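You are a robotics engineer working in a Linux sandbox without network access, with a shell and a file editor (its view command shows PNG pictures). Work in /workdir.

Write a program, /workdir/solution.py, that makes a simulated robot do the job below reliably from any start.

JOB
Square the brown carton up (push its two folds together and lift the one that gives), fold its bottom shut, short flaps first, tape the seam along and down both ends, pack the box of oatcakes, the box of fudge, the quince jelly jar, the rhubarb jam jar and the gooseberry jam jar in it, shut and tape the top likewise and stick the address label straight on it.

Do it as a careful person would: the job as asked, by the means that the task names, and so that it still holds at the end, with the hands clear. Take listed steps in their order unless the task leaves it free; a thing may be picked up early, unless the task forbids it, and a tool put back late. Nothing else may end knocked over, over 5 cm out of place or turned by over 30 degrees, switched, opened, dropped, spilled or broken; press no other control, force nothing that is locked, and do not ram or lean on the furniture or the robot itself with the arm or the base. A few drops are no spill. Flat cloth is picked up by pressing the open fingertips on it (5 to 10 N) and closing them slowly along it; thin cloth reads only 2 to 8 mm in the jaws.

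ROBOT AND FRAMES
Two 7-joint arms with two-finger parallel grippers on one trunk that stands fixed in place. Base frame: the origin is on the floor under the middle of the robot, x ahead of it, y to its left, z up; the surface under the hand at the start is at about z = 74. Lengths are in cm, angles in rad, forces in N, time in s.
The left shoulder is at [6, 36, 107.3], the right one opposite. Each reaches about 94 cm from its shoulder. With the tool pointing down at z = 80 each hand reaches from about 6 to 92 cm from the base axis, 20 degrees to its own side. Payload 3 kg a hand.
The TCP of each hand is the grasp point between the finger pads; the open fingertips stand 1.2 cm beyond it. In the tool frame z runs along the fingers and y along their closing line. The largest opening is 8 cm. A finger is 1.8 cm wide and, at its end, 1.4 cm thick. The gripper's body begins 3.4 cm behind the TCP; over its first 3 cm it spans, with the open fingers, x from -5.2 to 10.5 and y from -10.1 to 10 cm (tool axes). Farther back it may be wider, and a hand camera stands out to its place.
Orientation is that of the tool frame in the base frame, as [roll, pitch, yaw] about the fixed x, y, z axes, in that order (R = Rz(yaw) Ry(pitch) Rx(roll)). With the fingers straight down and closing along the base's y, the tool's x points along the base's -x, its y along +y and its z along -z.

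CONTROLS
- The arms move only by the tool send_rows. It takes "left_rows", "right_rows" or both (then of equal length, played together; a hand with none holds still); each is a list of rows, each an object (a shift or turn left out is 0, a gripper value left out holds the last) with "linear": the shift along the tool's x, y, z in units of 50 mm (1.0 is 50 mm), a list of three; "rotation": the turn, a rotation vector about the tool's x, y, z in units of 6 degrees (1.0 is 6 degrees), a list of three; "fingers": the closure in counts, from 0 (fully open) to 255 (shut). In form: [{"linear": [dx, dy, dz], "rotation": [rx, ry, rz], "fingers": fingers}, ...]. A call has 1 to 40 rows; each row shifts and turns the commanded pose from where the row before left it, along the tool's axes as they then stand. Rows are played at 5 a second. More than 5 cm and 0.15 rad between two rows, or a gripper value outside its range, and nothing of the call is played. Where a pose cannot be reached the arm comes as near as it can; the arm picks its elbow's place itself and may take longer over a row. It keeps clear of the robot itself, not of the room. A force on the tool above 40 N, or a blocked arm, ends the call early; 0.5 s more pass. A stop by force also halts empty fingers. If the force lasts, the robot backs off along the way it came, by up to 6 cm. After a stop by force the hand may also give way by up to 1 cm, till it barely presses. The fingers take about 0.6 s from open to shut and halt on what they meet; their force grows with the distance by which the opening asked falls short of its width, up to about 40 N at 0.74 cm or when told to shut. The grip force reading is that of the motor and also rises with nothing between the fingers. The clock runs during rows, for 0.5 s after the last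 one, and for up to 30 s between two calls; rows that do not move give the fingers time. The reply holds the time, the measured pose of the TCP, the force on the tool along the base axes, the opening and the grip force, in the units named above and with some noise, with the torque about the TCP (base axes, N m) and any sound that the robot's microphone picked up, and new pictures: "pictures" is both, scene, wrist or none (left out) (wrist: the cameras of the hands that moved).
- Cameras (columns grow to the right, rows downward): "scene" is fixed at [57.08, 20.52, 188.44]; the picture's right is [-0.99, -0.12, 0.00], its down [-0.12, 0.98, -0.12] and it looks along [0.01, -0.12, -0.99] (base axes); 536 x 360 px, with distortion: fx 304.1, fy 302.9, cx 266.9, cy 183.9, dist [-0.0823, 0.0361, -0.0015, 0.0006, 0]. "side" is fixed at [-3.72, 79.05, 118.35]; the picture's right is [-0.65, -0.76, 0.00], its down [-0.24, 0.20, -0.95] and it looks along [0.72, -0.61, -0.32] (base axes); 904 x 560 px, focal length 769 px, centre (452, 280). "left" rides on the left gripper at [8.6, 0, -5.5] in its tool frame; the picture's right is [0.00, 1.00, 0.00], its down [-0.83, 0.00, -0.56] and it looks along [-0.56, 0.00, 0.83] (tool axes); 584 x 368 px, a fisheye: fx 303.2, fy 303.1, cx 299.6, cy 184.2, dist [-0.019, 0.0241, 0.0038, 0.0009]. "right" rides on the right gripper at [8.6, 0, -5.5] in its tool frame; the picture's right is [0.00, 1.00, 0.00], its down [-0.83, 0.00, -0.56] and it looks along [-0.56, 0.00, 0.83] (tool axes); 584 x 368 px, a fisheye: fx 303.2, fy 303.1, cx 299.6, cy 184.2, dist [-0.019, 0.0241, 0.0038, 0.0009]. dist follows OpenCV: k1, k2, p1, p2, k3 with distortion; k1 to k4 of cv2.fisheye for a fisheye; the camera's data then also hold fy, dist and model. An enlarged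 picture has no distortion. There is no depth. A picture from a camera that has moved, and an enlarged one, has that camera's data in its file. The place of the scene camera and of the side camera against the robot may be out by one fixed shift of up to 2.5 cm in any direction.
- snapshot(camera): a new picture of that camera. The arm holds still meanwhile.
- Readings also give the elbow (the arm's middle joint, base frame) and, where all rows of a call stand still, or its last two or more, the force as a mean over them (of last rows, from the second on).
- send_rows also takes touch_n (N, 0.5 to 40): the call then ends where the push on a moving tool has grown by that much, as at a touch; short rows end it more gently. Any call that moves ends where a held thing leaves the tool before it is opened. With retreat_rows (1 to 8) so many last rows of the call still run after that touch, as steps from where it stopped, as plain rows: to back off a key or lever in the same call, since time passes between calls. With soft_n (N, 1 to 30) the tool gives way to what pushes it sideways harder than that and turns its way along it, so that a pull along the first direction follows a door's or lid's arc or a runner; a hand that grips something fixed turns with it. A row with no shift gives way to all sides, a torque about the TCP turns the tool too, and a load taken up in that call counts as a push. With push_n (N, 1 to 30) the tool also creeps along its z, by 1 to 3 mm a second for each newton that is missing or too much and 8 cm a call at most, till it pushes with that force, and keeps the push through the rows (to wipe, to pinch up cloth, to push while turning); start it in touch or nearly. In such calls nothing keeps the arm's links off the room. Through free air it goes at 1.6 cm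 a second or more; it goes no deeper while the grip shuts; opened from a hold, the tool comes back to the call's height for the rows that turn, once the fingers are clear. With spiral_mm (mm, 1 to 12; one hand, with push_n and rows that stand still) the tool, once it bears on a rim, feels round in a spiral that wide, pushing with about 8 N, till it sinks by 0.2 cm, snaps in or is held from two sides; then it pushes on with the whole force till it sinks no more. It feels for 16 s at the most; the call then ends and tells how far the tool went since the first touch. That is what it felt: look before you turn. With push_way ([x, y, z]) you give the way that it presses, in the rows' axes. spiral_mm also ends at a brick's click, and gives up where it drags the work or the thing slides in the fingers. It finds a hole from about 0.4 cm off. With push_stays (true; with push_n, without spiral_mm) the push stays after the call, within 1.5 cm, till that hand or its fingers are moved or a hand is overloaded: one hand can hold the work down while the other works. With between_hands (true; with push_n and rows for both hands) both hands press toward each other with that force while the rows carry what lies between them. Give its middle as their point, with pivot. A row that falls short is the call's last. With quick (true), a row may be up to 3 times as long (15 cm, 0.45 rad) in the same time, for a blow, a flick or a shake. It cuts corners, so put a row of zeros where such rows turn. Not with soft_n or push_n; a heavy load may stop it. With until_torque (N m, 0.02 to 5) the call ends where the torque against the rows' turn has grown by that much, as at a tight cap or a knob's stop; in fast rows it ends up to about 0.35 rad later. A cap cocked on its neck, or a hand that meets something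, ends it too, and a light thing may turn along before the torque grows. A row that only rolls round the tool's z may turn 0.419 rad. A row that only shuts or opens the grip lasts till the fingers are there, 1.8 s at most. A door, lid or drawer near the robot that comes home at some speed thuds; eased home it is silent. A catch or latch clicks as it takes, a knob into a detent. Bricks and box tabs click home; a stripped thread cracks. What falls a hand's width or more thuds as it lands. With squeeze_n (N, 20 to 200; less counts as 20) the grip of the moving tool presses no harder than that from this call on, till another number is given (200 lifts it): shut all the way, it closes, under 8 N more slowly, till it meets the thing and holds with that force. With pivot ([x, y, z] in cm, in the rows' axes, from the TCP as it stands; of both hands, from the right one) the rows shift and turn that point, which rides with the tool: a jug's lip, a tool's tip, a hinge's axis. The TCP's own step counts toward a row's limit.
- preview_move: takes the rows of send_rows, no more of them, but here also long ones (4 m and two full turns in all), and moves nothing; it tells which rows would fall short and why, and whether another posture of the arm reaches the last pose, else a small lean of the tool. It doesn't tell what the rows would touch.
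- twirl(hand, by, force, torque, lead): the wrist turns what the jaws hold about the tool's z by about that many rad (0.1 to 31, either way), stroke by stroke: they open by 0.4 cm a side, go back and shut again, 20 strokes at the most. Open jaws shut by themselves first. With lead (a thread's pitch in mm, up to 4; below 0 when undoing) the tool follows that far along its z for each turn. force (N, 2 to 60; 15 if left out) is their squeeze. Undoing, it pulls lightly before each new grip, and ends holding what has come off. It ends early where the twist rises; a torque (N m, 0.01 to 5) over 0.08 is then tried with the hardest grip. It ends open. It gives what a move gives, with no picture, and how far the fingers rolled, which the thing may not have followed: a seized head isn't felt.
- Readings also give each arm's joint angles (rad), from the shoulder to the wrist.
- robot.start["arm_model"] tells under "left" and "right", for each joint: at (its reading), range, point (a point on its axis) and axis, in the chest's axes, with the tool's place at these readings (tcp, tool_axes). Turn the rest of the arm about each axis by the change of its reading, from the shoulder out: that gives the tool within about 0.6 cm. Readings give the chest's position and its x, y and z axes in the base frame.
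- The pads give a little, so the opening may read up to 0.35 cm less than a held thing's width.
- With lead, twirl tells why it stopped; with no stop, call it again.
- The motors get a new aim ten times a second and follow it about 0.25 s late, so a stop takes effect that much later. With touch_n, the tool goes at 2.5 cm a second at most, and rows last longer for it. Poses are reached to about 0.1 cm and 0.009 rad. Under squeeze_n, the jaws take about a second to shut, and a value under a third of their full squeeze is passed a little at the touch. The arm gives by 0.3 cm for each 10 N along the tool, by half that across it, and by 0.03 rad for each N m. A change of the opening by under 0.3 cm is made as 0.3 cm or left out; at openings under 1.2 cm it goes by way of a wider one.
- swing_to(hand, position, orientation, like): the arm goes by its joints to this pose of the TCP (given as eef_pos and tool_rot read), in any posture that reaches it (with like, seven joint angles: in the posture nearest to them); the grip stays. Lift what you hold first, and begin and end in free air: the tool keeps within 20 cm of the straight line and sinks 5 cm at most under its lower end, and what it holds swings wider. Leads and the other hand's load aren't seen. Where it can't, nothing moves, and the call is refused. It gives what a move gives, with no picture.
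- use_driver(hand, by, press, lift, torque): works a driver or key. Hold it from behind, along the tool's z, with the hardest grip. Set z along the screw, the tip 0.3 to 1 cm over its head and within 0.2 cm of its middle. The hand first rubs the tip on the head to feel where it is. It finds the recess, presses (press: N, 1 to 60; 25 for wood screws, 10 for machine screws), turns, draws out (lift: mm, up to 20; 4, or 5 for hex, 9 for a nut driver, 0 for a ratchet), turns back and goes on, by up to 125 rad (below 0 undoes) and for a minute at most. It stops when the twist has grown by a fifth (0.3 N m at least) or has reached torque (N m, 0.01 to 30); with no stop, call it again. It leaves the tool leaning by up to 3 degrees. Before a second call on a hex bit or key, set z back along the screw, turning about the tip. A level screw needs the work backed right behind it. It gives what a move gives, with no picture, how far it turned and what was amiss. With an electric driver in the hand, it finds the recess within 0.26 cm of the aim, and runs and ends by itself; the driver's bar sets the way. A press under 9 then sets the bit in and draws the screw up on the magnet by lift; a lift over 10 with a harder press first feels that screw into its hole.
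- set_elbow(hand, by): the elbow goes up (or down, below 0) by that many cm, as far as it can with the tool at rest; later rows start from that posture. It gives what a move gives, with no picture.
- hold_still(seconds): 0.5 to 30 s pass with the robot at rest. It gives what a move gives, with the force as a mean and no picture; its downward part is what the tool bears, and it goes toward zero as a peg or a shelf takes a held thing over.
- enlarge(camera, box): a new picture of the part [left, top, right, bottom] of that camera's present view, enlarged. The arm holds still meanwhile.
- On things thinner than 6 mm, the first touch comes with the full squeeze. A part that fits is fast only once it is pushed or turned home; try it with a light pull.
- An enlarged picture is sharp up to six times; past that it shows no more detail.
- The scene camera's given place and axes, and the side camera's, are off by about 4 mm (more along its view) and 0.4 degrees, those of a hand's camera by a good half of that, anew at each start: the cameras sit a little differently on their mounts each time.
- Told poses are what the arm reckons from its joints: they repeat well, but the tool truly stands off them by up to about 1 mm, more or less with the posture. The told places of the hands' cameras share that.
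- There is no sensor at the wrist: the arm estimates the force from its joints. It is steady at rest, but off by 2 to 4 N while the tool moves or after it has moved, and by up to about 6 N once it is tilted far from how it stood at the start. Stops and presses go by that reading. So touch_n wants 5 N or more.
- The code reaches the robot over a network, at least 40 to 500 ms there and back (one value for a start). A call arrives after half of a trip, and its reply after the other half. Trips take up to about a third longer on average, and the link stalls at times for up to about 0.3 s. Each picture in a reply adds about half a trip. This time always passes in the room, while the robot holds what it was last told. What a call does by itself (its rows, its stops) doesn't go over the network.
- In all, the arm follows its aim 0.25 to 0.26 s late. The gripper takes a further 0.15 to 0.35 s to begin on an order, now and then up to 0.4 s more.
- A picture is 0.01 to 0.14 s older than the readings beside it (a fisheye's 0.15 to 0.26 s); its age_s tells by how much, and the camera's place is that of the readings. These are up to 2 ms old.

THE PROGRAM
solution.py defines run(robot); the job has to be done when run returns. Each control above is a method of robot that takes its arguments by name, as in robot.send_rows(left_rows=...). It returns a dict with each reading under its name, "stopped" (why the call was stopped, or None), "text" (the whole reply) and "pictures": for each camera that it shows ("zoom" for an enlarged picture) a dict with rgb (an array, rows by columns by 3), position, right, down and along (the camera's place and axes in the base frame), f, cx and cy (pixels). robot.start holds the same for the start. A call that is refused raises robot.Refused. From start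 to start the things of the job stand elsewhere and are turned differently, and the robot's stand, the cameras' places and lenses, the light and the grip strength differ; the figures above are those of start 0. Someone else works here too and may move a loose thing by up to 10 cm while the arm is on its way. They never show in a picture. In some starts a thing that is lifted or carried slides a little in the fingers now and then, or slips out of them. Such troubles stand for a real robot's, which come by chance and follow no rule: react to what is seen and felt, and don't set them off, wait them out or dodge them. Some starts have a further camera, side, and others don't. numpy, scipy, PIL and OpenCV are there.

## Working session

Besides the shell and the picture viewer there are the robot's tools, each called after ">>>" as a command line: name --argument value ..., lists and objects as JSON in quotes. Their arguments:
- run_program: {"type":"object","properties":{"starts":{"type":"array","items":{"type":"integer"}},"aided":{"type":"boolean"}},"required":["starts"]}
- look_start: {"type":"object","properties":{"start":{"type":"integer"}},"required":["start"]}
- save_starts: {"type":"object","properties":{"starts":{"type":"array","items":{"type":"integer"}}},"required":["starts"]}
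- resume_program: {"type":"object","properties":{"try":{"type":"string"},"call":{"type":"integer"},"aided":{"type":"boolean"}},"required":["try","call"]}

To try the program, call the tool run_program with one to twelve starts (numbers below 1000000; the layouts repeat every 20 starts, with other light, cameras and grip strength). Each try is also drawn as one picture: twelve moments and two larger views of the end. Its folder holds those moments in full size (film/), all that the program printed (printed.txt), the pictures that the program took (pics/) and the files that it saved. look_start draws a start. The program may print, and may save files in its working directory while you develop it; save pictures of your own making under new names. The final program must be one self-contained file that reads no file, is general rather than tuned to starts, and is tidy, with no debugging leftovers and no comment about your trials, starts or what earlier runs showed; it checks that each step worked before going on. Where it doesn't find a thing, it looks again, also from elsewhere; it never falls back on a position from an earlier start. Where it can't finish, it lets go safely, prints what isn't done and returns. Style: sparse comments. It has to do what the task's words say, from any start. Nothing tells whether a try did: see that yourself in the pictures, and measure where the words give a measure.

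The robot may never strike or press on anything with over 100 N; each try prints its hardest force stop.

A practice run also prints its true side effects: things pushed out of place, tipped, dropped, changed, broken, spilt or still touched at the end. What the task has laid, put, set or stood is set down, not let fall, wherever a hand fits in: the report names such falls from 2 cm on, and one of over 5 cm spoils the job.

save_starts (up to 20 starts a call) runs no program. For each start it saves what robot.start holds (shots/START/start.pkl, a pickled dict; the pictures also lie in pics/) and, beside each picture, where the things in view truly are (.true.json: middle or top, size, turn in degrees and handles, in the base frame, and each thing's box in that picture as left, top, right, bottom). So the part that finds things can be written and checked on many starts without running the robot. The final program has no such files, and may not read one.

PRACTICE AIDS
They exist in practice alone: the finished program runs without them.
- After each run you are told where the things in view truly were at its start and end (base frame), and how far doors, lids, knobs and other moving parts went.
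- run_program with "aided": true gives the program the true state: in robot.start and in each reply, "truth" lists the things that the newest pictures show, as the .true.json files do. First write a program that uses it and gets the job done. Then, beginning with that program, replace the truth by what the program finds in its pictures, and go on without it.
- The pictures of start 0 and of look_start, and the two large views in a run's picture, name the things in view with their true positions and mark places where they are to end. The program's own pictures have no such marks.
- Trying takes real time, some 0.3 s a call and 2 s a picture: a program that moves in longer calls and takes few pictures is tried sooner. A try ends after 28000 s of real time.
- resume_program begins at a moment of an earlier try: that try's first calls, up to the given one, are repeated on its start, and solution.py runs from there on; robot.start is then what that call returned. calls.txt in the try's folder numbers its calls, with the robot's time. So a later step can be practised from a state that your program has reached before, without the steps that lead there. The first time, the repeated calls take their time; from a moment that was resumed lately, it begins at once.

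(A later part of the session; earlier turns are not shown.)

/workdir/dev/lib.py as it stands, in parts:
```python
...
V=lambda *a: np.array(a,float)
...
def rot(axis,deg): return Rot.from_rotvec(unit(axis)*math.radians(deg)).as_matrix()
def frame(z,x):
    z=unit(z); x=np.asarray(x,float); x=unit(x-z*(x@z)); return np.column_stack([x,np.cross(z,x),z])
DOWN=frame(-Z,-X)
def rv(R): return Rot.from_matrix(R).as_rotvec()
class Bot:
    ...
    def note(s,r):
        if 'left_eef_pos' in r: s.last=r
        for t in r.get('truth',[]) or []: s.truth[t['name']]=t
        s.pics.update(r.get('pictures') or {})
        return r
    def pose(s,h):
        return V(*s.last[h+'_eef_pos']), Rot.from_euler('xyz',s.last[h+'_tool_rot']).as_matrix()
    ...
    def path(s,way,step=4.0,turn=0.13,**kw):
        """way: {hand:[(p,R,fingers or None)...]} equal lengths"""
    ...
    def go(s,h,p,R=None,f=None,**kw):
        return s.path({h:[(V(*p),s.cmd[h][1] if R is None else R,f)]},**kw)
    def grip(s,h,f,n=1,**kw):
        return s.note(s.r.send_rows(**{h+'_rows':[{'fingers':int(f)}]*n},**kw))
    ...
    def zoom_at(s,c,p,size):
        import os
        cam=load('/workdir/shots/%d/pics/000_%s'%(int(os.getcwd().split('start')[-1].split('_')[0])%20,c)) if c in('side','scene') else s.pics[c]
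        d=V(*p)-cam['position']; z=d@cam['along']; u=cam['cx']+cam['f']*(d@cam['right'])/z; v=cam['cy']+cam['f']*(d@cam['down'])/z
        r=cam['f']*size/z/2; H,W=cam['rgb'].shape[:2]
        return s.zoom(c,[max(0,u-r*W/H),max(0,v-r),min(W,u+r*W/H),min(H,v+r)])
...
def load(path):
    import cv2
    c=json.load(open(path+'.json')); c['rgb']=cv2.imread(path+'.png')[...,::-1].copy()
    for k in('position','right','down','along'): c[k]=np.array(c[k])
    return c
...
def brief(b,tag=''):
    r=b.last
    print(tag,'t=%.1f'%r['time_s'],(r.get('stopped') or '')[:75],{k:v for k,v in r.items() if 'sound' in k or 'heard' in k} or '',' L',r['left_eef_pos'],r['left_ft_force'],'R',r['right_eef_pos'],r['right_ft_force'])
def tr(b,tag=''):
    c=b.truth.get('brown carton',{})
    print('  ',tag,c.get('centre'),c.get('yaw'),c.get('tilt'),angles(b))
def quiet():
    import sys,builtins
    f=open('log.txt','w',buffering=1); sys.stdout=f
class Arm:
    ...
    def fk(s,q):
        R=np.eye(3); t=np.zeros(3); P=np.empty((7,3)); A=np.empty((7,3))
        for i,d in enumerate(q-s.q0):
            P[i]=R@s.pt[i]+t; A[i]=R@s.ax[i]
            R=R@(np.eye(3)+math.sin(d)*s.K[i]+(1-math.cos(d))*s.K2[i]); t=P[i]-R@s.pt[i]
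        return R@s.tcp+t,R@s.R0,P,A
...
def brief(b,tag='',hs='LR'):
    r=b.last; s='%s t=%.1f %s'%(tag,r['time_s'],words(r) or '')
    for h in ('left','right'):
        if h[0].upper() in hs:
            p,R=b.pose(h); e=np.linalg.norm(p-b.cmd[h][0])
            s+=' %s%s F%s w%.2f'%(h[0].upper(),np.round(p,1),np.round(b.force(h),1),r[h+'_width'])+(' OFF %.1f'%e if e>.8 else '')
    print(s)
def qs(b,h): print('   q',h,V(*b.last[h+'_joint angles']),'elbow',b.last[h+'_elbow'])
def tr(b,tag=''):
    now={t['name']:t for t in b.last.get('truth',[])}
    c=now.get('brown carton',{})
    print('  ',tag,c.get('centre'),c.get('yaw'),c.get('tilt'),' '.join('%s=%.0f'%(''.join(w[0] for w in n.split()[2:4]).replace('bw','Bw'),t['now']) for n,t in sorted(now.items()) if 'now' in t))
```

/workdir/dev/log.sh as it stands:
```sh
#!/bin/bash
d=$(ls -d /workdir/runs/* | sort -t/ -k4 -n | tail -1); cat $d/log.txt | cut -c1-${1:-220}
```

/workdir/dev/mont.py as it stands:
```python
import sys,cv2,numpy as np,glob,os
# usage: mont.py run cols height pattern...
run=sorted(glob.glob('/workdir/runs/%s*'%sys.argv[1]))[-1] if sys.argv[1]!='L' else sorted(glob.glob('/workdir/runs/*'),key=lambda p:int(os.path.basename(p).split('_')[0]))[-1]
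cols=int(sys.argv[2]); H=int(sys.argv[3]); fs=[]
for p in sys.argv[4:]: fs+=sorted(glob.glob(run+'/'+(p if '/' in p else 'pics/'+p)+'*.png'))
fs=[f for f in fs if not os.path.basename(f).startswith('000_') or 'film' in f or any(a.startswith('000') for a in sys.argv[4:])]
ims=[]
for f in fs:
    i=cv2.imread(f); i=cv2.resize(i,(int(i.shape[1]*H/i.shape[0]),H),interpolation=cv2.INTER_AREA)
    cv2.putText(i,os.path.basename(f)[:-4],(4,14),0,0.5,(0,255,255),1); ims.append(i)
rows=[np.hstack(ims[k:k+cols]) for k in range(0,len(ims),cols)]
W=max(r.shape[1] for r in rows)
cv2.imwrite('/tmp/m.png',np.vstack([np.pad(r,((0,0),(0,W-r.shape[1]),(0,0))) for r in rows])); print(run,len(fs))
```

>>> resume_program --try "runs/009_start10" --call 23 --aided true

```text
start 10: the program ran to its end; ended at 67 s after 11 calls; force stops 0; side effects: none; picture: runs/013_start10/film.png
truly, at the start (base frame, cm): brown carton middle [50.5, -1.3, 74.2], turned -94.0 degrees; box of oatcakes middle [65.4, 41.2, 77.4], turned -73.0 degrees; brown carton inside top [46.3, -1.0, 81.3], turned -94.0 degrees; box of fudge middle [59.1, 31.9, 77.1], turned -73.0 degrees; quince jelly jar middle [46.0, 37.8, 77.5], turned -73.0 degrees; rhubarb jam jar middle [49.7, 29.5, 77.5], turned -73.0 degrees; gooseberry jam jar middle [54.6, 40.5, 77.5], turned -73.0 degrees; address label middle [55.2, -48.4, 81.5], turned -92.0 degrees; preserves tray middle [56.4, 36.4, 74.5], turned -73.0 degrees; brown carton left bottom flap middle [42.7, 2.3, 74.8], turned to 0.0 degrees (shut 90.0, open 0.0); brown carton front bottom flap middle [42.1, -0.7, 74.2], turned to 0.0 degrees (shut 90.0, open 0.0); brown carton back bottom flap middle [41.1, -14.6, 75.1], turned to 0.0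 degrees (shut 90.0, open 0.0); brown carton left wall middle [50.7, 1.7, 74.8], turned to 2.0 degrees (shut 90.0, open 0.0); brown carton back wall middle [49.5, -15.2, 75.1], turned to 178.0 degrees (shut 90.0, open 0.0); brown carton right bottom flap middle [41.3, -17.7, 74.4], turned to -0.0 degrees (shut 90.0, open 0.0); brown carton left top flap middle [58.6, 1.1, 74.8], turned to 0.0 degrees (shut 90.0, open 0.0)
truly, at the end (base frame, cm): brown carton middle [50.7, 1.5, 74.2], turned -94.0 degrees; box of oatcakes middle [65.4, 41.2, 77.4], turned -73.0 degrees; box of fudge middle [59.1, 31.9, 77.1], turned -73.0 degrees; quince jelly jar middle [46.0, 37.8, 77.5], turned -73.0 degrees; rhubarb jam jar middle [49.7, 29.5, 77.5], turned -73.0 degrees; gooseberry jam jar middle [54.6, 40.5, 77.5], turned -73.0 degrees; address label middle [55.2, -48.4, 81.5], turned -92.0 degrees; brown carton back wall middle [50.6, -0.1, 88.5], turned to 96.7 degrees (shut 90.0, open 0.0); brown carton back bottom flap middle [42.2, 0.4, 88.4], turned to 0.0 degrees (shut 90.0, open 0.0); brown carton back top flap middle [59.0, -0.7, 88.4], turned to 0.0 degrees (shut 90.0, open 0.0); brown carton right wall middle [50.0, -9.5, 81.3], turned to 83.3 degrees (shut 90.0, open 0.0); brown carton left wall middle [51.4, 10.8, 81.3], turned to 83.3 degrees (shut 90.0, open 0.0); preserves tray middle [56.4, 36.4, 74.5], turned -73.0 degrees; brown carton right bottom flap middle [42.0, -9.0, 81.3], turned to -0.0 degrees (shut 90.0, open 0.0); brown carton left top flap middle [59.3, 10.3, 81.3], turned to 0.0 degrees (shut 90.0, open 0.0); brown carton left bottom flap middle [43.4, 11.4, 81.3], turned to 0.0 degrees (shut 90.0, open 0.0)
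truly, parts that move: brown carton left bottom flap turns from 90 (shut) to 0 (open) degrees: 0 at the start, 0 to 0 on the way, 0 at the end; brown carton front bottom flap turns from 90 (shut) to 0 (open) degrees: 0 at the start, 0 to 0 on the way, 0 at the end; brown carton back bottom flap turns from 90 (shut) to 0 (open) degrees: 0 at the start, 0 to 0 on the way, 0 at the end; brown carton left wall turns from 90 (shut) to 0 (open) degrees: 2 at the start, 2 to 83.4 on the way, 83.3 at the end; brown carton back wall turns from 90 (shut) to 0 (open) degrees: 178 at the start, 96.6 to 178 on the way, 96.7 at the end; brown carton right bottom flap turns from 90 (shut) to 0 (open) degrees: -0 at the start, -0 to -0 on the way, -0 at the end; brown carton left top flap turns from 90 (shut) to 0 (open) degrees: 0 at the start, 0 to 0 on the way, 0 at the end; brown carton right wall turns from 90 (shut) to 0 (open) degrees: 83.4 at the start, 83.3 to 83.4 on the way, 83.3 at the end
```

```bash
cd /workdir; dev/log.sh 260; python3 dev/mont.py L 2 400 '*zoom'
```

```text
 t=52.2 ['right hand out of reach, approached as far as the arm can: row 30 (row 30: joint 1, 2 at its end (1 is at the shoulder); short by 1.4 cm and 0.087 rad)', "right joints allow a turn about the tool's z of: [3.316, -2.269]", 'stops so far: 1, the hardes
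 t=53.8 ["right joints allow a turn about the tool's z of: [3.316, -2.269]", 'stops so far: 1, the hardest at 45 N'] L[52.6 27.7 94.9] F[-0.2  1.4  0. ] w4.90 R[ 34.4  -3.7 100.2] F[-1.9 -1.5  1.6] w0.00 OFF 14.3
   q right [ 2.86  1.72 -1.65  2.69  1.37  1.02 -1.28] elbow [-21.78, -19.31, 103.29]
    [50.7, 1.5, 74.2] -94.0 0 bb=0 bt=0 Bw=97 lb=0 lt=0 lw=83 rb=-0 rw=83
 t=54.8 ["right hand out of reach, approached as far as the arm can: row 2 (row 2: the arm would meet the robot's body; short by 1.5 cm and 0.0 rad)", "right joints allow a turn about the tool's z of: [0.0, -2.443]", 'stops so far: 1, the hardest at 45 N'] L[5
    [50.7, 1.5, 74.2] -94.0 0 bb=0 bt=0 Bw=97 lb=0 lt=0 lw=83 rb=-0 rw=83
 t=58.7 ["right joints allow a turn about the tool's z of: [3.665, -2.269]", 'stops so far: 1, the hardest at 45 N'] L[52.6 27.7 94.9] F[ 0.4  1.  -0.2] w4.90 R[52.5 -5.  94.6] F[-0.9  0.6 -0.7] w0.00 OFF 8.5
    [50.7, 1.5, 74.2] -94.0 0 bb=0 bt=0 Bw=97 ft=0 lt=0 lw=83 rb=-0 rt=-0 rw=83
 t=61.8 ["right joints allow a turn about the tool's z of: [2.443, -3.84]", 'stops so far: 1, the hardest at 45 N'] L[52.6 27.7 94.9] F[-0.4  1.   0.6] w4.90 R[45.8 -9.8 99.7] F[-1.6  0.4 -3.1] w0.00 OFF 5.9
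    [50.7, 1.5, 74.2] -94.0 0 bb=0 bt=0 Bw=97 lt=0 lw=83 rb=-0 rt=-0 rw=83
 t=62.9 ["right joints allow a turn about the tool's z of: [2.443, -3.84]", 'stops so far: 1, the hardest at 45 N'] L[52.6 27.7 94.9] F[-0.4  1.   0.9] w4.90 R[44.  -9.6 98. ] F[-0.8  0.1 -1.5] w0.00 OFF 7.3
    [50.7, 1.5, 74.2] -94.0 0 bb=0 bt=0 Bw=97 lt=0 lw=83 rb=-0 rt=-0 rw=83
 t=63.9 ["right joints allow a turn about the tool's z of: [2.443, -3.84]", 'stops so far: 1, the hardest at 45 N'] L[52.6 27.7 94.9] F[-0.3  0.8  0.9] w4.90 R[43.5 -9.6 97.4] F[-2.6  1.7 -1.2] w0.00 OFF 7.7
    [50.7, 1.5, 74.2] -94.0 0 bb=0 bt=0 Bw=97 lt=0 lw=83 rb=-0 rt=-0 rw=83
    [50.7, 1.5, 74.2] -94.0 0 bb=0 bt=0 Bw=97 lt=0 lw=83 rb=-0 rt=-0 rw=83
    [50.7, 1.5, 74.2] -94.0 0 bb=0 bt=0 Bw=97 lb=0 lt=0 lw=83 rb=-0 rw=83
{'name': 'brown carton', 'centre': [50.7, 1.5, 74.2], 'size': [20.0, 9.6, 0.4], 'yaw': -94.0, 'tilt': 0, 'foot_top_z': [74.0, 74.3]}
{'name': 'brown carton back wall', 'centre': [50.6, -0.1, 88.5], 'moves': 'turns', 'axis': [-1.0, 0.07, 0.0], 'pivot': [49.9, -10.1, 88.3], 'now': 96.7, 'shut_open': [90.0, 0.0]}
{'name': 'brown carton right wall', 'centre': [50.0, -9.5, 81.3], 'moves': 'turns', 'axis': [-1.0, 0.07, 0.0], 'pivot': [50.0, -8.5, 74.3], 'now': 83.3, 'shut_open': [90.0, 0.0]}
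{'name': 'brown carton left wall', 'centre': [51.4, 10.8, 81.3], 'moves': 'turns', 'axis': [-1.0, 0.07, 0.0], 'pivot': [51.3, 9.8, 88.3], 'now': 83.3, 'shut_open': [90.0, 0.0]}
/workdir/runs/013_start10 2
```

View /tmp/m.png

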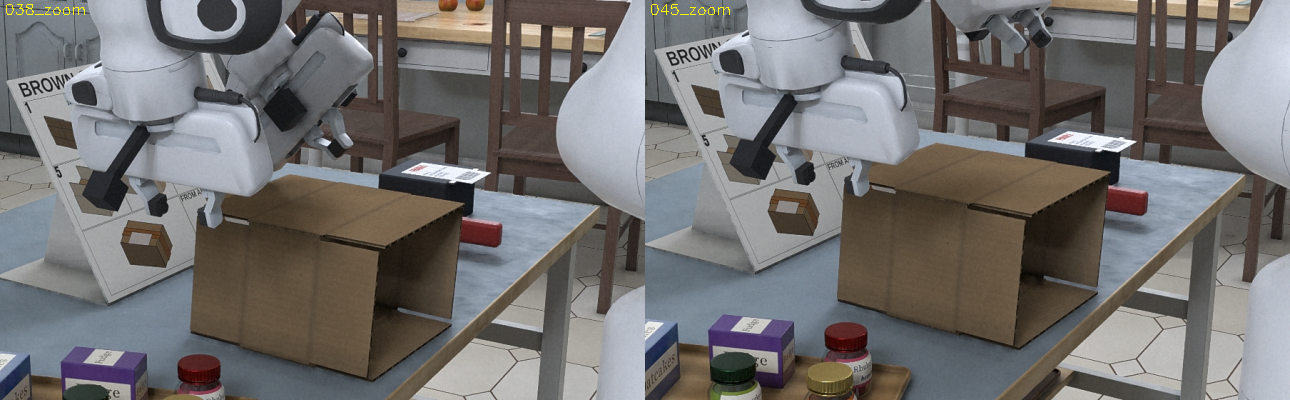

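```bash
cd /workdir
cat >> dev/lib.py <<'E'
def words(r):
    return [l[:200] for l in r.get('text','').split('\n') if l and not l.startswith(('left_','right_','chest','time_s','truth','stops so','right joints','left joints'))]
def posture(a,p,R,seeds,w3=0.15):
    """joint angles for a pose, far from the joint ends and with the elbow up"""
    mid=(a.lo+a.hi)/2; half=(a.hi-a.lo)/2; best=None
    for q in seeds:
        q=np.array(q,float)
        for it in range(70):
            pp,RR,P,A=a.fk(q); e=np.r_[(p-pp)/30,rv(R@RR.T)]
            J=np.r_[np.cross(A,pp-P).T/30,A.T]; Ji=J.T@np.linalg.inv(J@J.T+1e-3*np.eye(6))
            g=((q-mid)/half)**5; g[2]+=w3*q[2]
            dq=Ji@e-(np.eye(7)-Ji@J)@g*(0.5 if it<55 else 0)
            q=np.clip(q+dq*min(1,0.4/(np.abs(dq).max()+1e-9)),a.lo,a.hi)
        c=100*np.abs(e).max()+(((q-mid)/half)**6).sum()/6+w3*q[2]**2/2
        if best is None or c<best[0]: best=(c,q,np.abs(e).max())
    return best[1],best[2]
def nominal(a,p,R):
    d=p-R[:,2]*21-a.pt[0]; s=np.sign(a.ax[0][2]); az=math.atan2(d[1],d[0])*s
    return [V(az,0.2,0,2.2,k,1.0,j) for k,j in ((0,0),(1.5,-1),(-1.5,-1),(1.5,1),(-1.5,1))]
def swing(b,h,p,R,near=False):
    if not hasattr(b,'arm'):
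        import pickle
        d=pickle.load(open('/workdir/shots/0/start.pkl','rb'))
        b.arm={k:Arm(d['arm_model'][k],V(*d['chest position'])) for k in('left','right')}
    a=b.arm[h]; q0=V(*b.last[h+'_joint angles']); p=V(*p)
    q,e=posture(a,p,R,[q0] if near else [q0]+nominal(a,p,R))
    r=b.note(b.r.swing_to(hand=h,position=list(p),orientation=list(Rot.from_matrix(R).as_euler('xyz')),like=list(q)))
    print('   swing',h,'e%.3f'%e,q,'got',V(*r[h+'_joint angles']),'t=%.1f'%r['time_s'],words(r) or '')
    b.cmd[h]=(p,R) if not r['stopped'] else b.pose(h)
    return r
E
cat > solution.py <<'E'
import sys,os
sys.path.insert(0,'/workdir/dev')
from lib import *
def run(robot):
    quiet()
    b=Bot(robot)
    C=V(50.7,1.5,74); ex=rot(Z,-94)@X; ey=np.cross(Z,ex)
    P=lambda s,t,z: C+ex*s+ey*t+Z*z
    p,R=b.pose('right'); qs(b,'right')
    Rp=frame(ey,ex)
    b.path({'right':[(p+Z*12,R,120)]}); qs(b,'right')
    swing(b,'right',P(1.5,-18,24),Rp)
    b.path({'right':[(P(1.5,-16,14.5),Rp,120),(P(1.5,-9.3,14.5),Rp,120)]}); brief(b); qs(b,'right')
    b.grip('right',255,3); brief(b); tr(b)
    if b.last['right_width']<0.1: return
    M=P(0.8,0,7.35); off=Rp.T@(b.cmd['right'][0]-M)
    def H(m,Rt): return V(*m)+Rt@off,Rt
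    W=V(50,2,0)
    b.path({'right':[H(M+Z*8,Rp)]}); brief(b); tr(b); b.zoom_at('side',M+Z*8,45)
    for a in (45,90):
        swing(b,'right',*H(M+Z*11,rot(ex,-a)@Rp),near=True); tr(b)
    b.zoom_at('side',M+Z*8,45)
    b.path({'right':[H(W+Z*89,DOWN)]}); brief(b); tr(b); qs(b,'right')
    b.path({'right':[H(W+Z*86.5,DOWN)]},step=1); brief(b); tr(b)
    b.path({'right':[H(W+Z*85.8,DOWN)]},step=.5); brief(b); tr(b)
    b.grip('right',100,3); tr(b)
    b.go('right',b.cmd['right'][0]+Z*8); tr(b); b.zoom_at('side',W+Z*86,45)
    for n,t in b.truth.items():
        if n=='brown carton' or 'wall' in n: print({k:v for k,v in t.items() if k!='box'})
E
```

```text
(no output)
```

>>> resume_program --try "runs/009_start10" --call 23 --aided true

```text
start 10: the program ran to its end; ended at 54 s after 4 calls; force stops 0; side effects: none; picture: runs/014_start10/film.png
truly, at the start (base frame, cm): brown carton middle [50.5, -1.3, 74.2], turned -94.0 degrees; box of oatcakes middle [65.4, 41.2, 77.4], turned -73.0 degrees; brown carton inside top [46.3, -1.0, 81.3], turned -94.0 degrees; box of fudge middle [59.1, 31.9, 77.1], turned -73.0 degrees; quince jelly jar middle [46.0, 37.8, 77.5], turned -73.0 degrees; rhubarb jam jar middle [49.7, 29.5, 77.5], turned -73.0 degrees; gooseberry jam jar middle [54.6, 40.5, 77.5], turned -73.0 degrees; address label middle [55.2, -48.4, 81.5], turned -92.0 degrees; preserves tray middle [56.4, 36.4, 74.5], turned -73.0 degrees; brown carton left bottom flap middle [42.7, 2.3, 74.8], turned to 0.0 degrees (shut 90.0, open 0.0); brown carton front bottom flap middle [42.1, -0.7, 74.2], turned to 0.0 degrees (shut 90.0, open 0.0); brown carton back bottom flap middle [41.1, -14.6, 75.1], turned to 0.0 degrees (shut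 90.0, open 0.0); brown carton left wall middle [50.7, 1.7, 74.8], turned to 2.0 degrees (shut 90.0, open 0.0); brown carton back wall middle [49.5, -15.2, 75.1], turned to 178.0 degrees (shut 90.0, open 0.0); brown carton right bottom flap middle [41.3, -17.7, 74.4], turned to -0.0 degrees (shut 90.0, open 0.0); brown carton left top flap middle [58.6, 1.1, 74.8], turned to 0.0 degrees (shut 90.0, open 0.0)
truly, at the end (base frame, cm): brown carton middle [54.4, 2.7, 74.2], turned -100.0 degrees; box of oatcakes middle [65.4, 41.2, 77.4], turned -73.0 degrees; brown carton inside top [50.3, 3.4, 81.3], turned -100.0 degrees; box of fudge middle [59.1, 31.9, 77.1], turned -73.0 degrees; quince jelly jar middle [46.0, 37.8, 77.5], turned -73.0 degrees; rhubarb jam jar middle [49.7, 29.5, 77.5], turned -73.0 degrees; gooseberry jam jar middle [54.6, 40.5, 77.5], turned -73.0 degrees; address label middle [55.2, -48.4, 81.5], turned -92.0 degrees; brown carton back bottom flap middle [44.8, -3.5, 86.1], turned to 1.4 degrees (shut 90.0, open 0.0); brown carton back wall middle [53.0, -5.0, 86.2], turned to 124.0 degrees (shut 90.0, open 0.0); brown carton right bottom flap middle [44.1, -9.8, 80.0], turned to -0.3 degrees (shut 90.0, open 0.0); brown carton left bottom flap middle [47.6, 10.3, 80.3], turned to -0.2 degrees (shut 90.0, open 0.0); brown carton front bottom flap middle [46.1, 4.2, 74.3], turned to 1.3 degrees (shut 90.0, open 0.0); brown carton right wall middle [51.9, -11.1, 80.1], turned to 56.0 degrees (shut 90.0, open 0.0); brown carton left wall middle [55.5, 8.9, 80.3], turned to 56.0 degrees (shut 90.0, open 0.0); brown carton back top flap middle [61.3, -6.4, 86.2], turned to 0.1 degrees (shut 90.0, open 0.0)
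truly, parts that move: brown carton left bottom flap turns from 90 (shut) to 0 (open) degrees: 0 at the start, -0.2 to 0 on the way, -0.2 at the end; brown carton front bottom flap turns from 90 (shut) to 0 (open) degrees: 0 at the start, 0 to 1.3 on the way, 1.3 at the end; brown carton back bottom flap turns from 90 (shut) to 0 (open) degrees: 0 at the start, 0 to 2.9 on the way, 1.4 at the end; brown carton left wall turns from 90 (shut) to 0 (open) degrees: 2 at the start, 2 to 83.4 on the way, 56 at the end; brown carton back wall turns from 90 (shut) to 0 (open) degrees: 178 at the start, 96.6 to 178 on the way, 124 at the end; brown carton right bottom flap turns from 90 (shut) to 0 (open) degrees: -0 at the start, -0.3 to 0.3 on the way, -0.3 at the end; brown carton left top flap turns from 90 (shut) to 0 (open) degrees: 0 at the start, 0 to 0 on the way, 0 at the end; brown carton right wall turns from 90 (shut) to 0 (open) degrees: 83.4 at the start, 49.1 to 83.4 on the way, 56 at the end
```

```bash
cd /workdir; dev/log.sh 260; python3 dev/mont.py L 3 330 '*zoom'
```

```text
   q right [ 0.94  0.13 -0.38  2.35  0.26  0.61  1.99] elbow [15.52, -28.38, 137.6]
   q right [ 2.08  0.82 -1.77  2.18  0.96  1.3   1.53] elbow [2.5, -12.91, 130.1]
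   swing right e0.000 [ 1.31  0.13  0.1   2.59 -1.66  1.54  1.15] got [ 1.32  0.13  0.09  2.59 -1.66  1.54  1.15] t=50.6 
 t=52.2  L[52.6 27.7 94.9] F[-0.8  0.6  0.4] w4.90 R[41.4  0.6 88.5] F[-2.4 -0.6  1.5] w4.18
   q right [ 1.2   0.45 -0.01  2.44 -1.87  1.49  1.33] elbow [13.81, -16.3, 132.09]
 t=54.0  L[52.6 27.7 94.9] F[-0.8  0.7  0.5] w4.90 R[41.3  0.6 88.5] F[-2.  -0.1  0.6] w0.00
    [54.4, 2.7, 74.2] -100.0 0 bb=1 bt=0 Bw=124 fb=1 lb=-0 lw=56 rb=-0 rw=56Traceback (most recent call last):
  File "/workdir/dev/mont.py", line 12, in <module>
    W=max(r.shape[1] for r in rows)
ValueError: max() iterable argument is empty
```

View /tmp/m.png

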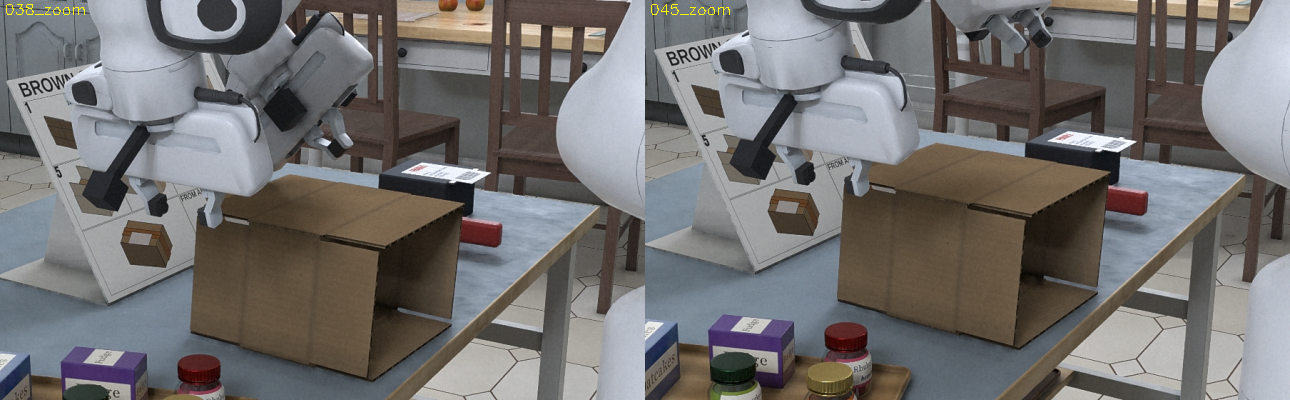

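```bash
cd /workdir
python3 - <<'E'
s=open('/workdir/solution.py').read()
s=s.replace("""b.path({'right':[(p+Z*12,R,120)]}); qs(b,'right')
    swing(b,'right',P(1.5,-18,24),Rp)""","""b.path({'right':[(p+Z*5,R,120),(V(42,-18,108),DOWN,120)]}); qs(b,'right')
    swing(b,'right',P(8,-18,30),Rp); tr(b)""").replace("[(P(1.5,-16,14.5),Rp,120),","[(P(1.5,-17,22),Rp,120),(P(1.5,-16,14.5),Rp,120),")
open('/workdir/solution.py','w').write(s)
E
```

```text
(no output)
```

>>> resume_program --try "runs/009_start10" --call 23 --aided true

```text
start 10: the program ran to its end; ended at 68 s after 15 calls; force stops 0; side effects: none; picture: runs/015_start10/film.png
truly, at the start (base frame, cm): brown carton middle [50.5, -1.3, 74.2], turned -94.0 degrees; box of oatcakes middle [65.4, 41.2, 77.4], turned -73.0 degrees; brown carton inside top [46.3, -1.0, 81.3], turned -94.0 degrees; box of fudge middle [59.1, 31.9, 77.1], turned -73.0 degrees; quince jelly jar middle [46.0, 37.8, 77.5], turned -73.0 degrees; rhubarb jam jar middle [49.7, 29.5, 77.5], turned -73.0 degrees; gooseberry jam jar middle [54.6, 40.5, 77.5], turned -73.0 degrees; address label middle [55.2, -48.4, 81.5], turned -92.0 degrees; preserves tray middle [56.4, 36.4, 74.5], turned -73.0 degrees; brown carton left bottom flap middle [42.7, 2.3, 74.8], turned to 0.0 degrees (shut 90.0, open 0.0); brown carton front bottom flap middle [42.1, -0.7, 74.2], turned to 0.0 degrees (shut 90.0, open 0.0); brown carton back bottom flap middle [41.1, -14.6, 75.1], turned to 0.0 degrees (shut 90.0, open 0.0); brown carton left wall middle [50.7, 1.7, 74.8], turned to 2.0 degrees (shut 90.0, open 0.0); brown carton back wall middle [49.5, -15.2, 75.1], turned to 178.0 degrees (shut 90.0, open 0.0);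 brown carton right bottom flap middle [41.3, -17.7, 74.4], turned to -0.0 degrees (shut 90.0, open 0.0); brown carton left top flap middle [58.6, 1.1, 74.8], turned to 0.0 degrees (shut 90.0, open 0.0)
truly, at the end (base frame, cm): brown carton middle [51.1, 9.1, 85.9], turned -180.0 degrees; box of oatcakes middle [65.4, 41.2, 77.4], turned -73.0 degrees; brown carton inside top [51.2, 1.9, 90.1], turned -180.0 degrees; box of fudge middle [59.1, 31.9, 77.1], turned -73.0 degrees; quince jelly jar middle [46.0, 37.8, 77.5], turned -73.0 degrees; rhubarb jam jar middle [49.7, 29.5, 77.5], turned -73.0 degrees; gooseberry jam jar middle [54.6, 40.5, 77.5], turned -73.0 degrees; address label middle [55.2, -48.4, 81.5], turned -92.0 degrees; brown carton back bottom flap middle [49.1, -5.1, 94.3], turned to -0.1 degrees (shut 90.0, open 0.0); brown carton right bottom flap middle [39.9, 2.0, 93.9], turned to -0.0 degrees (shut 90.0, open 0.0); brown carton left bottom flap middle [60.3, 2.0, 93.9], turned to 0.0 degrees (shut 90.0, open 0.0); brown carton front bottom flap middle [51.1, 9.1, 94.3], turned to 0.0 degrees (shut 90.0, open 0.0); brown carton back wall middle [49.1, -5.1, 85.9], turned to 98.6 degrees (shut 90.0, open 0.0); brown carton right wall middle [39.9, 2.0, 85.9], turned to 81.4 degrees (shut 90.0, open 0.0); brown carton left wall middle [60.3, 2.0, 85.9], turned to 81.4 degrees (shut 90.0, open 0.0); preserves tray middle [56.4, 36.4, 74.5], turned -73.0 degrees
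truly, parts that move: brown carton left bottom flap turns from 90 (shut) to 0 (open) degrees: 0 at the start, 0 to 0 on the way, 0 at the end; brown carton front bottom flap turns from 90 (shut) to 0 (open) degrees: 0 at the start, 0 to 0 on the way, 0 at the end; brown carton back bottom flap turns from 90 (shut) to 0 (open) degrees: 0 at the start, -1.9 to 1.5 on the way, -0.1 at the end; brown carton left wall turns from 90 (shut) to 0 (open) degrees: 2 at the start, 2 to 83.4 on the way, 81.4 at the end; brown carton back wall turns from 90 (shut) to 0 (open) degrees: 178 at the start, 96.6 to 178 on the way, 98.6 at the end; brown carton right bottom flap turns from 90 (shut) to 0 (open) degrees: -0 at the start, -0 to -0 on the way, -0 at the end; brown carton left top flap turns from 90 (shut) to 0 (open) degrees: 0 at the start, 0 to 0 on the way, 0 at the end; brown carton right wall turns from 90 (shut) to 0 (open) degrees: 83.4 at the start, 81.4 to 83.4 on the way, 81.4 at the end
```

```bash
cd /workdir; dev/log.sh 260; rm /tmp/m.png; python3 dev/mont.py L 3 330 '*zoom'
```

```text
   q right [ 0.94  0.13 -0.38  2.35  0.26  0.61  1.99] elbow [15.52, -28.38, 137.6]
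   q right [ 1.   -0.51 -0.49  2.5  -0.27  1.11  0.69] elbow [4.29, -45.79, 138.42]
   swing right e0.000 [ 1.25 -0.23  0.13  2.81 -1.66  1.48  1.03] got [ 1.23 -0.22  0.15  2.81 -1.66  1.48  1.03] t=49.3 
    [50.7, 1.5, 74.2] -94.0 0 bb=0 bt=0 Bw=97 lb=0 lt=0 lw=83 rb=-0 rw=83
 t=51.3  L[52.6 27.7 94.9] F[-0.6  1.4 -0.1] w4.90 R[41.3  0.7 88.5] F[ 0.8 -1.3 -0.2] w4.20
   q right [ 1.12  0.45  0.07  2.44 -1.89  1.52  1.32] elbow [14.8, -16.59, 132.09]
 t=53.0  L[52.6 27.7 94.9] F[-0.4  1.5 -0.2] w4.90 R[41.3  0.6 88.5] F[ 0.6 -1.4 -0.5] w0.32
    [50.7, 1.5, 74.2] -94.0 0 bb=-0 bt=0 Bw=97 fb=0 lb=0 lw=83 rb=-0 rt=-0 rw=83
 t=54.0  L[52.6 27.7 94.9] F[-0.6  1.9 -0.2] w4.90 R[41.3  0.7 96.5] F[ 2.5 -0.3 -3.2] w0.32
    [50.3, 1.6, 82.0] -94.0 2 bb=2 bt=0 Bw=97 fb=0 lb=0 lw=83 rb=-0 rw=83
   swing right e0.000 [ 0.78 -0.05 -0.    2.35 -1.18  0.61  0.21] got [ 0.84 -0.05 -0.07  2.35 -1.2   0.61  0.22] t=56.4 
    [45.7, 2.1, 87.3] -94.0 45 bb=0 bt=0 Bw=97 fb=0 lb=0 lw=83 rb=-0 rw=83
   swing right e0.000 [ 0.62  0.29 -0.02  1.83  0.01  1.02 -0.9 ] got [ 0.62  0.28 -0.02  1.84  0.    1.01 -0.9 ] t=58.8 
    [43.9, 2.2, 91.6] -94.0 87 bb=-2 bt=0 Bw=98 fb=0 lb=0 lw=82 rb=-0 rw=82
 t=62.0  L[52.6 27.7 94.9] F[0.  1.2 0.8] w4.90 R[49.3 -5.2 98.3] F[ 1.2 -0.6 -1.5] w0.32
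    [51.1, 8.9, 88.4] -180.0 88 bb=-2 bt=0 Bw=98 fb=0 lb=0 lw=82 rb=-0 rw=82
   q right [ 0.72  0.06 -0.1   2.24  0.01  0.85  0.61] elbow [14.19, -30.0, 138.29]
 t=63.2  L[52.6 27.7 94.9] F[0.1 1.4 0.7] w4.90 R[49.3 -5.2 95.8] F[0.4 0.  0. ] w0.32
    [51.1, 8.9, 85.9] -180.0 88 bb=-2 bt=0 Bw=98 fb=0 lb=0 lw=82 rb=-0 rw=82
 t=64.1  L[52.6 27.7 94.9] F[0.2 1.4 0.7] w4.90 R[49.3 -5.2 95.3] F[-2.8  0.3  3.7] w0.32
    [51.1, 9.1, 85.9] -180.0 90 bb=-0 bt=0 Bw=98 fb=0 lb=0 lw=82 rb=-0 rw=82
    [51.1, 9.1, 85.9] -180.0 90 bb=-0 bt=0 Bw=99 fb=0 lb=0 lw=81 rb=-0 rw=81
    [51.1, 9.1, 85.9] -180.0 90 bb=-0 Bw=99 fb=0 lb=0 lw=81 rb=-0 rw=81
{'name': 'brown carton', 'centre': [51.1, 9.1, 85.9], 'size': [20.0, 9.6, 0.4], 'yaw': -180.0, 'tilt': 90, 'foot_top_z': [81.1, 90.7]}
{'name': 'brown carton back wall', 'centre': [49.1, -5.1, 85.9], 'moves': 'turns', 'axis': [0.0, 0.0, 1.0], 'pivot': [39.1, -5.0, 85.9], 'now': 98.6, 'shut_open': [90.0, 0.0]}
{'name': 'brown carton right wall', 'centre': [39.9, 2.0, 85.9], 'moves': 'turns', 'axis': [0.0, 0.0, 1.0], 'pivot': [41.1, 8.9, 85.9], 'now': 81.4, 'shut_open': [90.0, 0.0]}
{'name': 'brown carton left wall', 'centre': [60.3, 2.0, 85.9], 'moves': 'turns', 'axis': [0.0, 0.0, 1.0], 'pivot': [59.1, -4.9, 85.9], 'now': 81.4, 'shut_open': [90.0, 0.0]}
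/workdir/runs/015_start10 3
```

View /tmp/m.png

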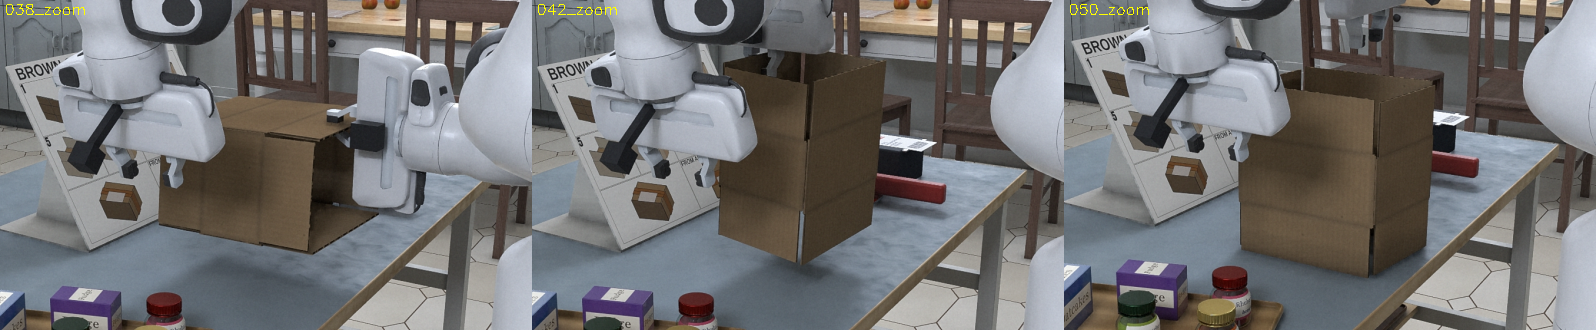

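```bash
cd /workdir
cat > solution.py <<'E'
import sys,os
sys.path.insert(0,'/workdir/dev')
from lib import *
def tip(H,d,th,r,R,side=1,half=(0.9,1.4)):
    t=math.radians(th); u=Z*math.cos(t)+d*math.sin(t); n=(-d*math.cos(t)+Z*math.sin(t))*side
    m=R.T@n; sup=abs(m[0])*half[0]+abs(m[1])*half[1]
    return H+u*r+n*(sup+(0.35 if side>0 else 0))-R[:,2]*1.2,R,255
def run(robot):
    quiet()
    b=Bot(robot)
    H={'left':V(50,8.9,90.8),'right':V(50,-4.9,90.8)}; d={'left':-Y,'right':Y}
    def RR(h,t): return rot(np.cross(Z,d[h]),-t)@frame(-Z,-d[h])
    def both(f,**kw): b.path({h:f(h) for h in H},**kw)
    both(lambda h:[(b.pose(h)[0]*V(1,1,0)+Z*106,b.pose(h)[1],255),(H[h]-d[h]*6+Z*14,RR(h,15),255),(H[h]+d[h]*2+Z*10,RR(h,15),255)]); brief(b)
    def sweep(ths,side,t=15,r=5.2):
        both(lambda h:[tip(H[h],d[h],th,r,RR(h,t),side) for th in ths],step=1.0); brief(b,ths[-1]); tr(b)
    sweep([5],-1)
    for a in ([-10],[-20],[-35,-50]): sweep(a,-1)
    sweep([-35,-20,-5],-1)
    sweep([-20,-35,-50,-65,-80,-90],-1)
    sweep([-105,-120],-1)
    sweep([-130,-140],-1); b.zoom_at('side',V(50,2,88),40)
    sweep([-120,-100,-80,-60,-40],-1)
    b.note(robot.hold_still(seconds=5)); tr(b); b.zoom_at('side',V(50,2,88),40)
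E
```

```text
(no output)
```

>>> resume_program --try "runs/015_start10" --call 38 --aided true

```text
start 10: the program ran to its end; ended at 93 s after 13 calls; force stops 0; side effects: none; picture: runs/016_start10/film.png
truly, at the start (base frame, cm): brown carton middle [50.5, -1.3, 74.2], turned -94.0 degrees; box of oatcakes middle [65.4, 41.2, 77.4], turned -73.0 degrees; brown carton inside top [46.3, -1.0, 81.3], turned -94.0 degrees; box of fudge middle [59.1, 31.9, 77.1], turned -73.0 degrees; quince jelly jar middle [46.0, 37.8, 77.5], turned -73.0 degrees; rhubarb jam jar middle [49.7, 29.5, 77.5], turned -73.0 degrees; gooseberry jam jar middle [54.6, 40.5, 77.5], turned -73.0 degrees; address label middle [55.2, -48.4, 81.5], turned -92.0 degrees; preserves tray middle [56.4, 36.4, 74.5], turned -73.0 degrees; brown carton left bottom flap middle [42.7, 2.3, 74.8], turned to 0.0 degrees (shut 90.0, open 0.0); brown carton front bottom flap middle [42.1, -0.7, 74.2], turned to 0.0 degrees (shut 90.0, open 0.0); brown carton back bottom flap middle [41.1, -14.6, 75.1], turned to 0.0 degrees (shut 90.0, open 0.0); brown carton left wall middle [50.7, 1.7, 74.8], turned to 2.0 degrees (shut 90.0, open 0.0); brown carton back wall middle [49.5, -15.2, 75.1], turned to 178.0 degrees (shut 90.0, open 0.0); brown carton right bottom flap middle [41.3, -17.7, 74.4], turned to -0.0 degrees (shut 90.0, open 0.0); brown carton left top flap middle [58.6, 1.1, 74.8], turned to 0.0 degrees (shut 90.0, open 0.0)
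truly, at the end (base frame, cm): brown carton middle [50.8, 9.1, 85.9], turned 180.0 degrees; box of oatcakes middle [65.4, 41.2, 77.4], turned -73.0 degrees; brown carton inside top [50.8, 2.0, 90.1], turned 180.0 degrees; box of fudge middle [59.1, 31.9, 77.1], turned -73.0 degrees; quince jelly jar middle [46.0, 37.8, 77.5], turned -73.0 degrees; rhubarb jam jar middle [49.7, 29.5, 77.5], turned -73.0 degrees; gooseberry jam jar middle [54.6, 40.5, 77.5], turned -73.0 degrees; address label middle [55.2, -48.4, 81.5], turned -92.0 degrees; brown carton front bottom flap middle [50.8, 12.5, 91.7], turned to -73.2 degrees (shut 90.0, open 0.0); brown carton back bottom flap middle [49.1, -8.5, 91.8], turned to -72.8 degrees (shut 90.0, open 0.0); brown carton back wall middle [49.1, -5.1, 85.9], turned to 97.0 degrees (shut 90.0, open 0.0); brown carton right bottom flap middle [39.8, 2.1, 93.9], turned to -0.0 degrees (shut 90.0, open 0.0); brown carton left bottom flap middle [60.2, 1.9, 93.9], turned to 0.0 degrees (shut 90.0, open 0.0); brown carton right wall middle [39.8, 2.0, 85.9], turned to 83.0 degrees (shut 90.0, open 0.0); brown carton left wall middle [60.2, 1.9, 85.9], turned to 83.0 degrees (shut 90.0, open 0.0); brown carton front top flap middle [50.8, 9.1, 77.5], turned to 0.6 degrees (shut 90.0, open 0.0)
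truly, parts that move: brown carton left bottom flap turns from 90 (shut) to 0 (open) degrees: 0 at the start, 0 to 0 on the way, 0 at the end; brown carton front bottom flap turns from 90 (shut) to 0 (open) degrees: 0 at the start, -141.8 to 0 on the way, -73.2 at the end; brown carton back bottom flap turns from 90 (shut) to 0 (open) degrees: 0 at the start, -141.2 to 1.5 on the way, -72.8 at the end; brown carton left wall turns from 90 (shut) to 0 (open) degrees: 2 at the start, 2 to 84.1 on the way, 83 at the end; brown carton back wall turns from 90 (shut) to 0 (open) degrees: 178 at the start, 95.9 to 178 on the way, 97 at the end; brown carton right bottom flap turns from 90 (shut) to 0 (open) degrees: -0 at the start, -0 to -0 on the way, -0 at the end; brown carton left top flap turns from 90 (shut) to 0 (open) degrees: 0 at the start, 0 to 0 on the way, 0 at the end; brown carton right wall turns from 90 (shut) to 0 (open) degrees: 83.4 at the start, 81.4 to 84.1 on the way, 83 at the end
```

```bash
cd /workdir; dev/log.sh 260; rm /tmp/m.png; python3 dev/mont.py L 3 400 '*zoom'
```

```text
 t=72.7  L[ 49.9   6.9 100.7] F[ 0.2  0.2 -0.2] w0.00 R[ 50.   -2.8 100.8] F[ 1.1 -0.7 -0.9] w0.00
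5 t=74.1  L[49.9  7.9 97. ] F[ 0.2 -0.1  2.3] w0.00 R[50.  -3.9 97.1] F[-0.7 -1.1  0.4] w0.00
    [51.1, 9.1, 85.9] -180.0 90 bb=-0 Bw=99 fb=-2 ft=0 lb=0 lw=81 rb=-0 rw=81
-10 t=75.1  L[49.9  9.1 97.1] F[-1.7 -5.2 -0.3] w0.00 R[50.  -5.1 97.3] F[-1.1  3.9 -0.8] w0.00
    [51.2, 9.1, 86.0] 180.0 90 bb=-10 Bw=98 fb=-10 ft=0 lb=0 lw=82 rb=-0 rw=82
-20 t=75.8  L[49.9 10.  97.2] F[-0.9 -6.7  2. ] w0.00 R[49.9 -5.9 97.2] F[-0.6  5.1 -0.9] w0.00
    [50.9, 9.1, 85.9] 179.0 90 bb=-16 Bw=96 fb=-17 ft=0 lb=0 lw=84 rb=-0 rw=84
-50 t=77.2  L[49.9 12.6 95.9] F[ 0.  -3.2  3.6] w0.00 R[49.9 -8.6 96.2] F[-1.8  3.4  2. ] w0.00
    [50.9, 9.1, 85.9] 179.0 90 bb=-45 Bw=96 fb=-48 ft=0 lb=0 lw=84 rb=-0 rw=84
-5 t=78.9  L[49.9  8.8 97.1] F[0.7 1.2 0.4] w0.00 R[50.  -4.8 97.3] F[ 0.7 -1.9 -0.9] w0.00
    [50.9, 9.1, 85.9] 179.0 90 bb=-20 Bw=96 fb=-21 ft=0 lb=0 lw=84 rb=-0 rw=84
-90 t=81.9  L[50.  14.4 92.3] F[ 0.4 -3.2  5. ] w0.00 R[ 50.  -10.3  92.5] F[-0.3  1.7  4.7] w0.00
    [50.8, 9.2, 85.9] 179.0 90 bb=-88 bt=-0 Bw=96 fb=-90 ft=1 lb=0 rb=-0 rw=84
-120 t=83.2  L[50.  13.9 89.7] F[-1.2  0.1  7.3] w0.00 R[50.  -9.9 89.9] F[-0.1 -1.6  6.5] w0.00
    [50.9, 9.2, 85.9] 179.0 90 bb=-119 bt=-0 Bw=96 fb=-121 ft=1 lb=0 rb=-0 rw=84
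-140 t=84.2  L[50.  13.1 88.4] F[0.4 2.6 6.8] w0.00 R[50.  -9.  88.6] F[-0.8 -3.6  7. ] w0.00
    [50.9, 9.2, 85.9] 179.0 90 bb=-141 bt=-0 Bw=96 fb=-142 ft=1 lb=0 lw=84 rw=84
-40 t=87.3  L[49.9 12.  96.4] F[-0.1  1.5 -0.7] w0.00 R[50.  -7.9 96.6] F[-2.5 -2.1 -1.1] w0.00
    [50.8, 9.1, 85.9] 180.0 90 bb=-73 Bw=97 fb=-73 ft=1 lb=0 lw=83 rb=-0 rw=83
    [50.8, 9.1, 85.9] 180.0 90 bb=-73 Bw=97 fb=-73 ft=1 lb=0 lw=83 rb=-0 rw=83
/workdir/runs/016_start10 3
```

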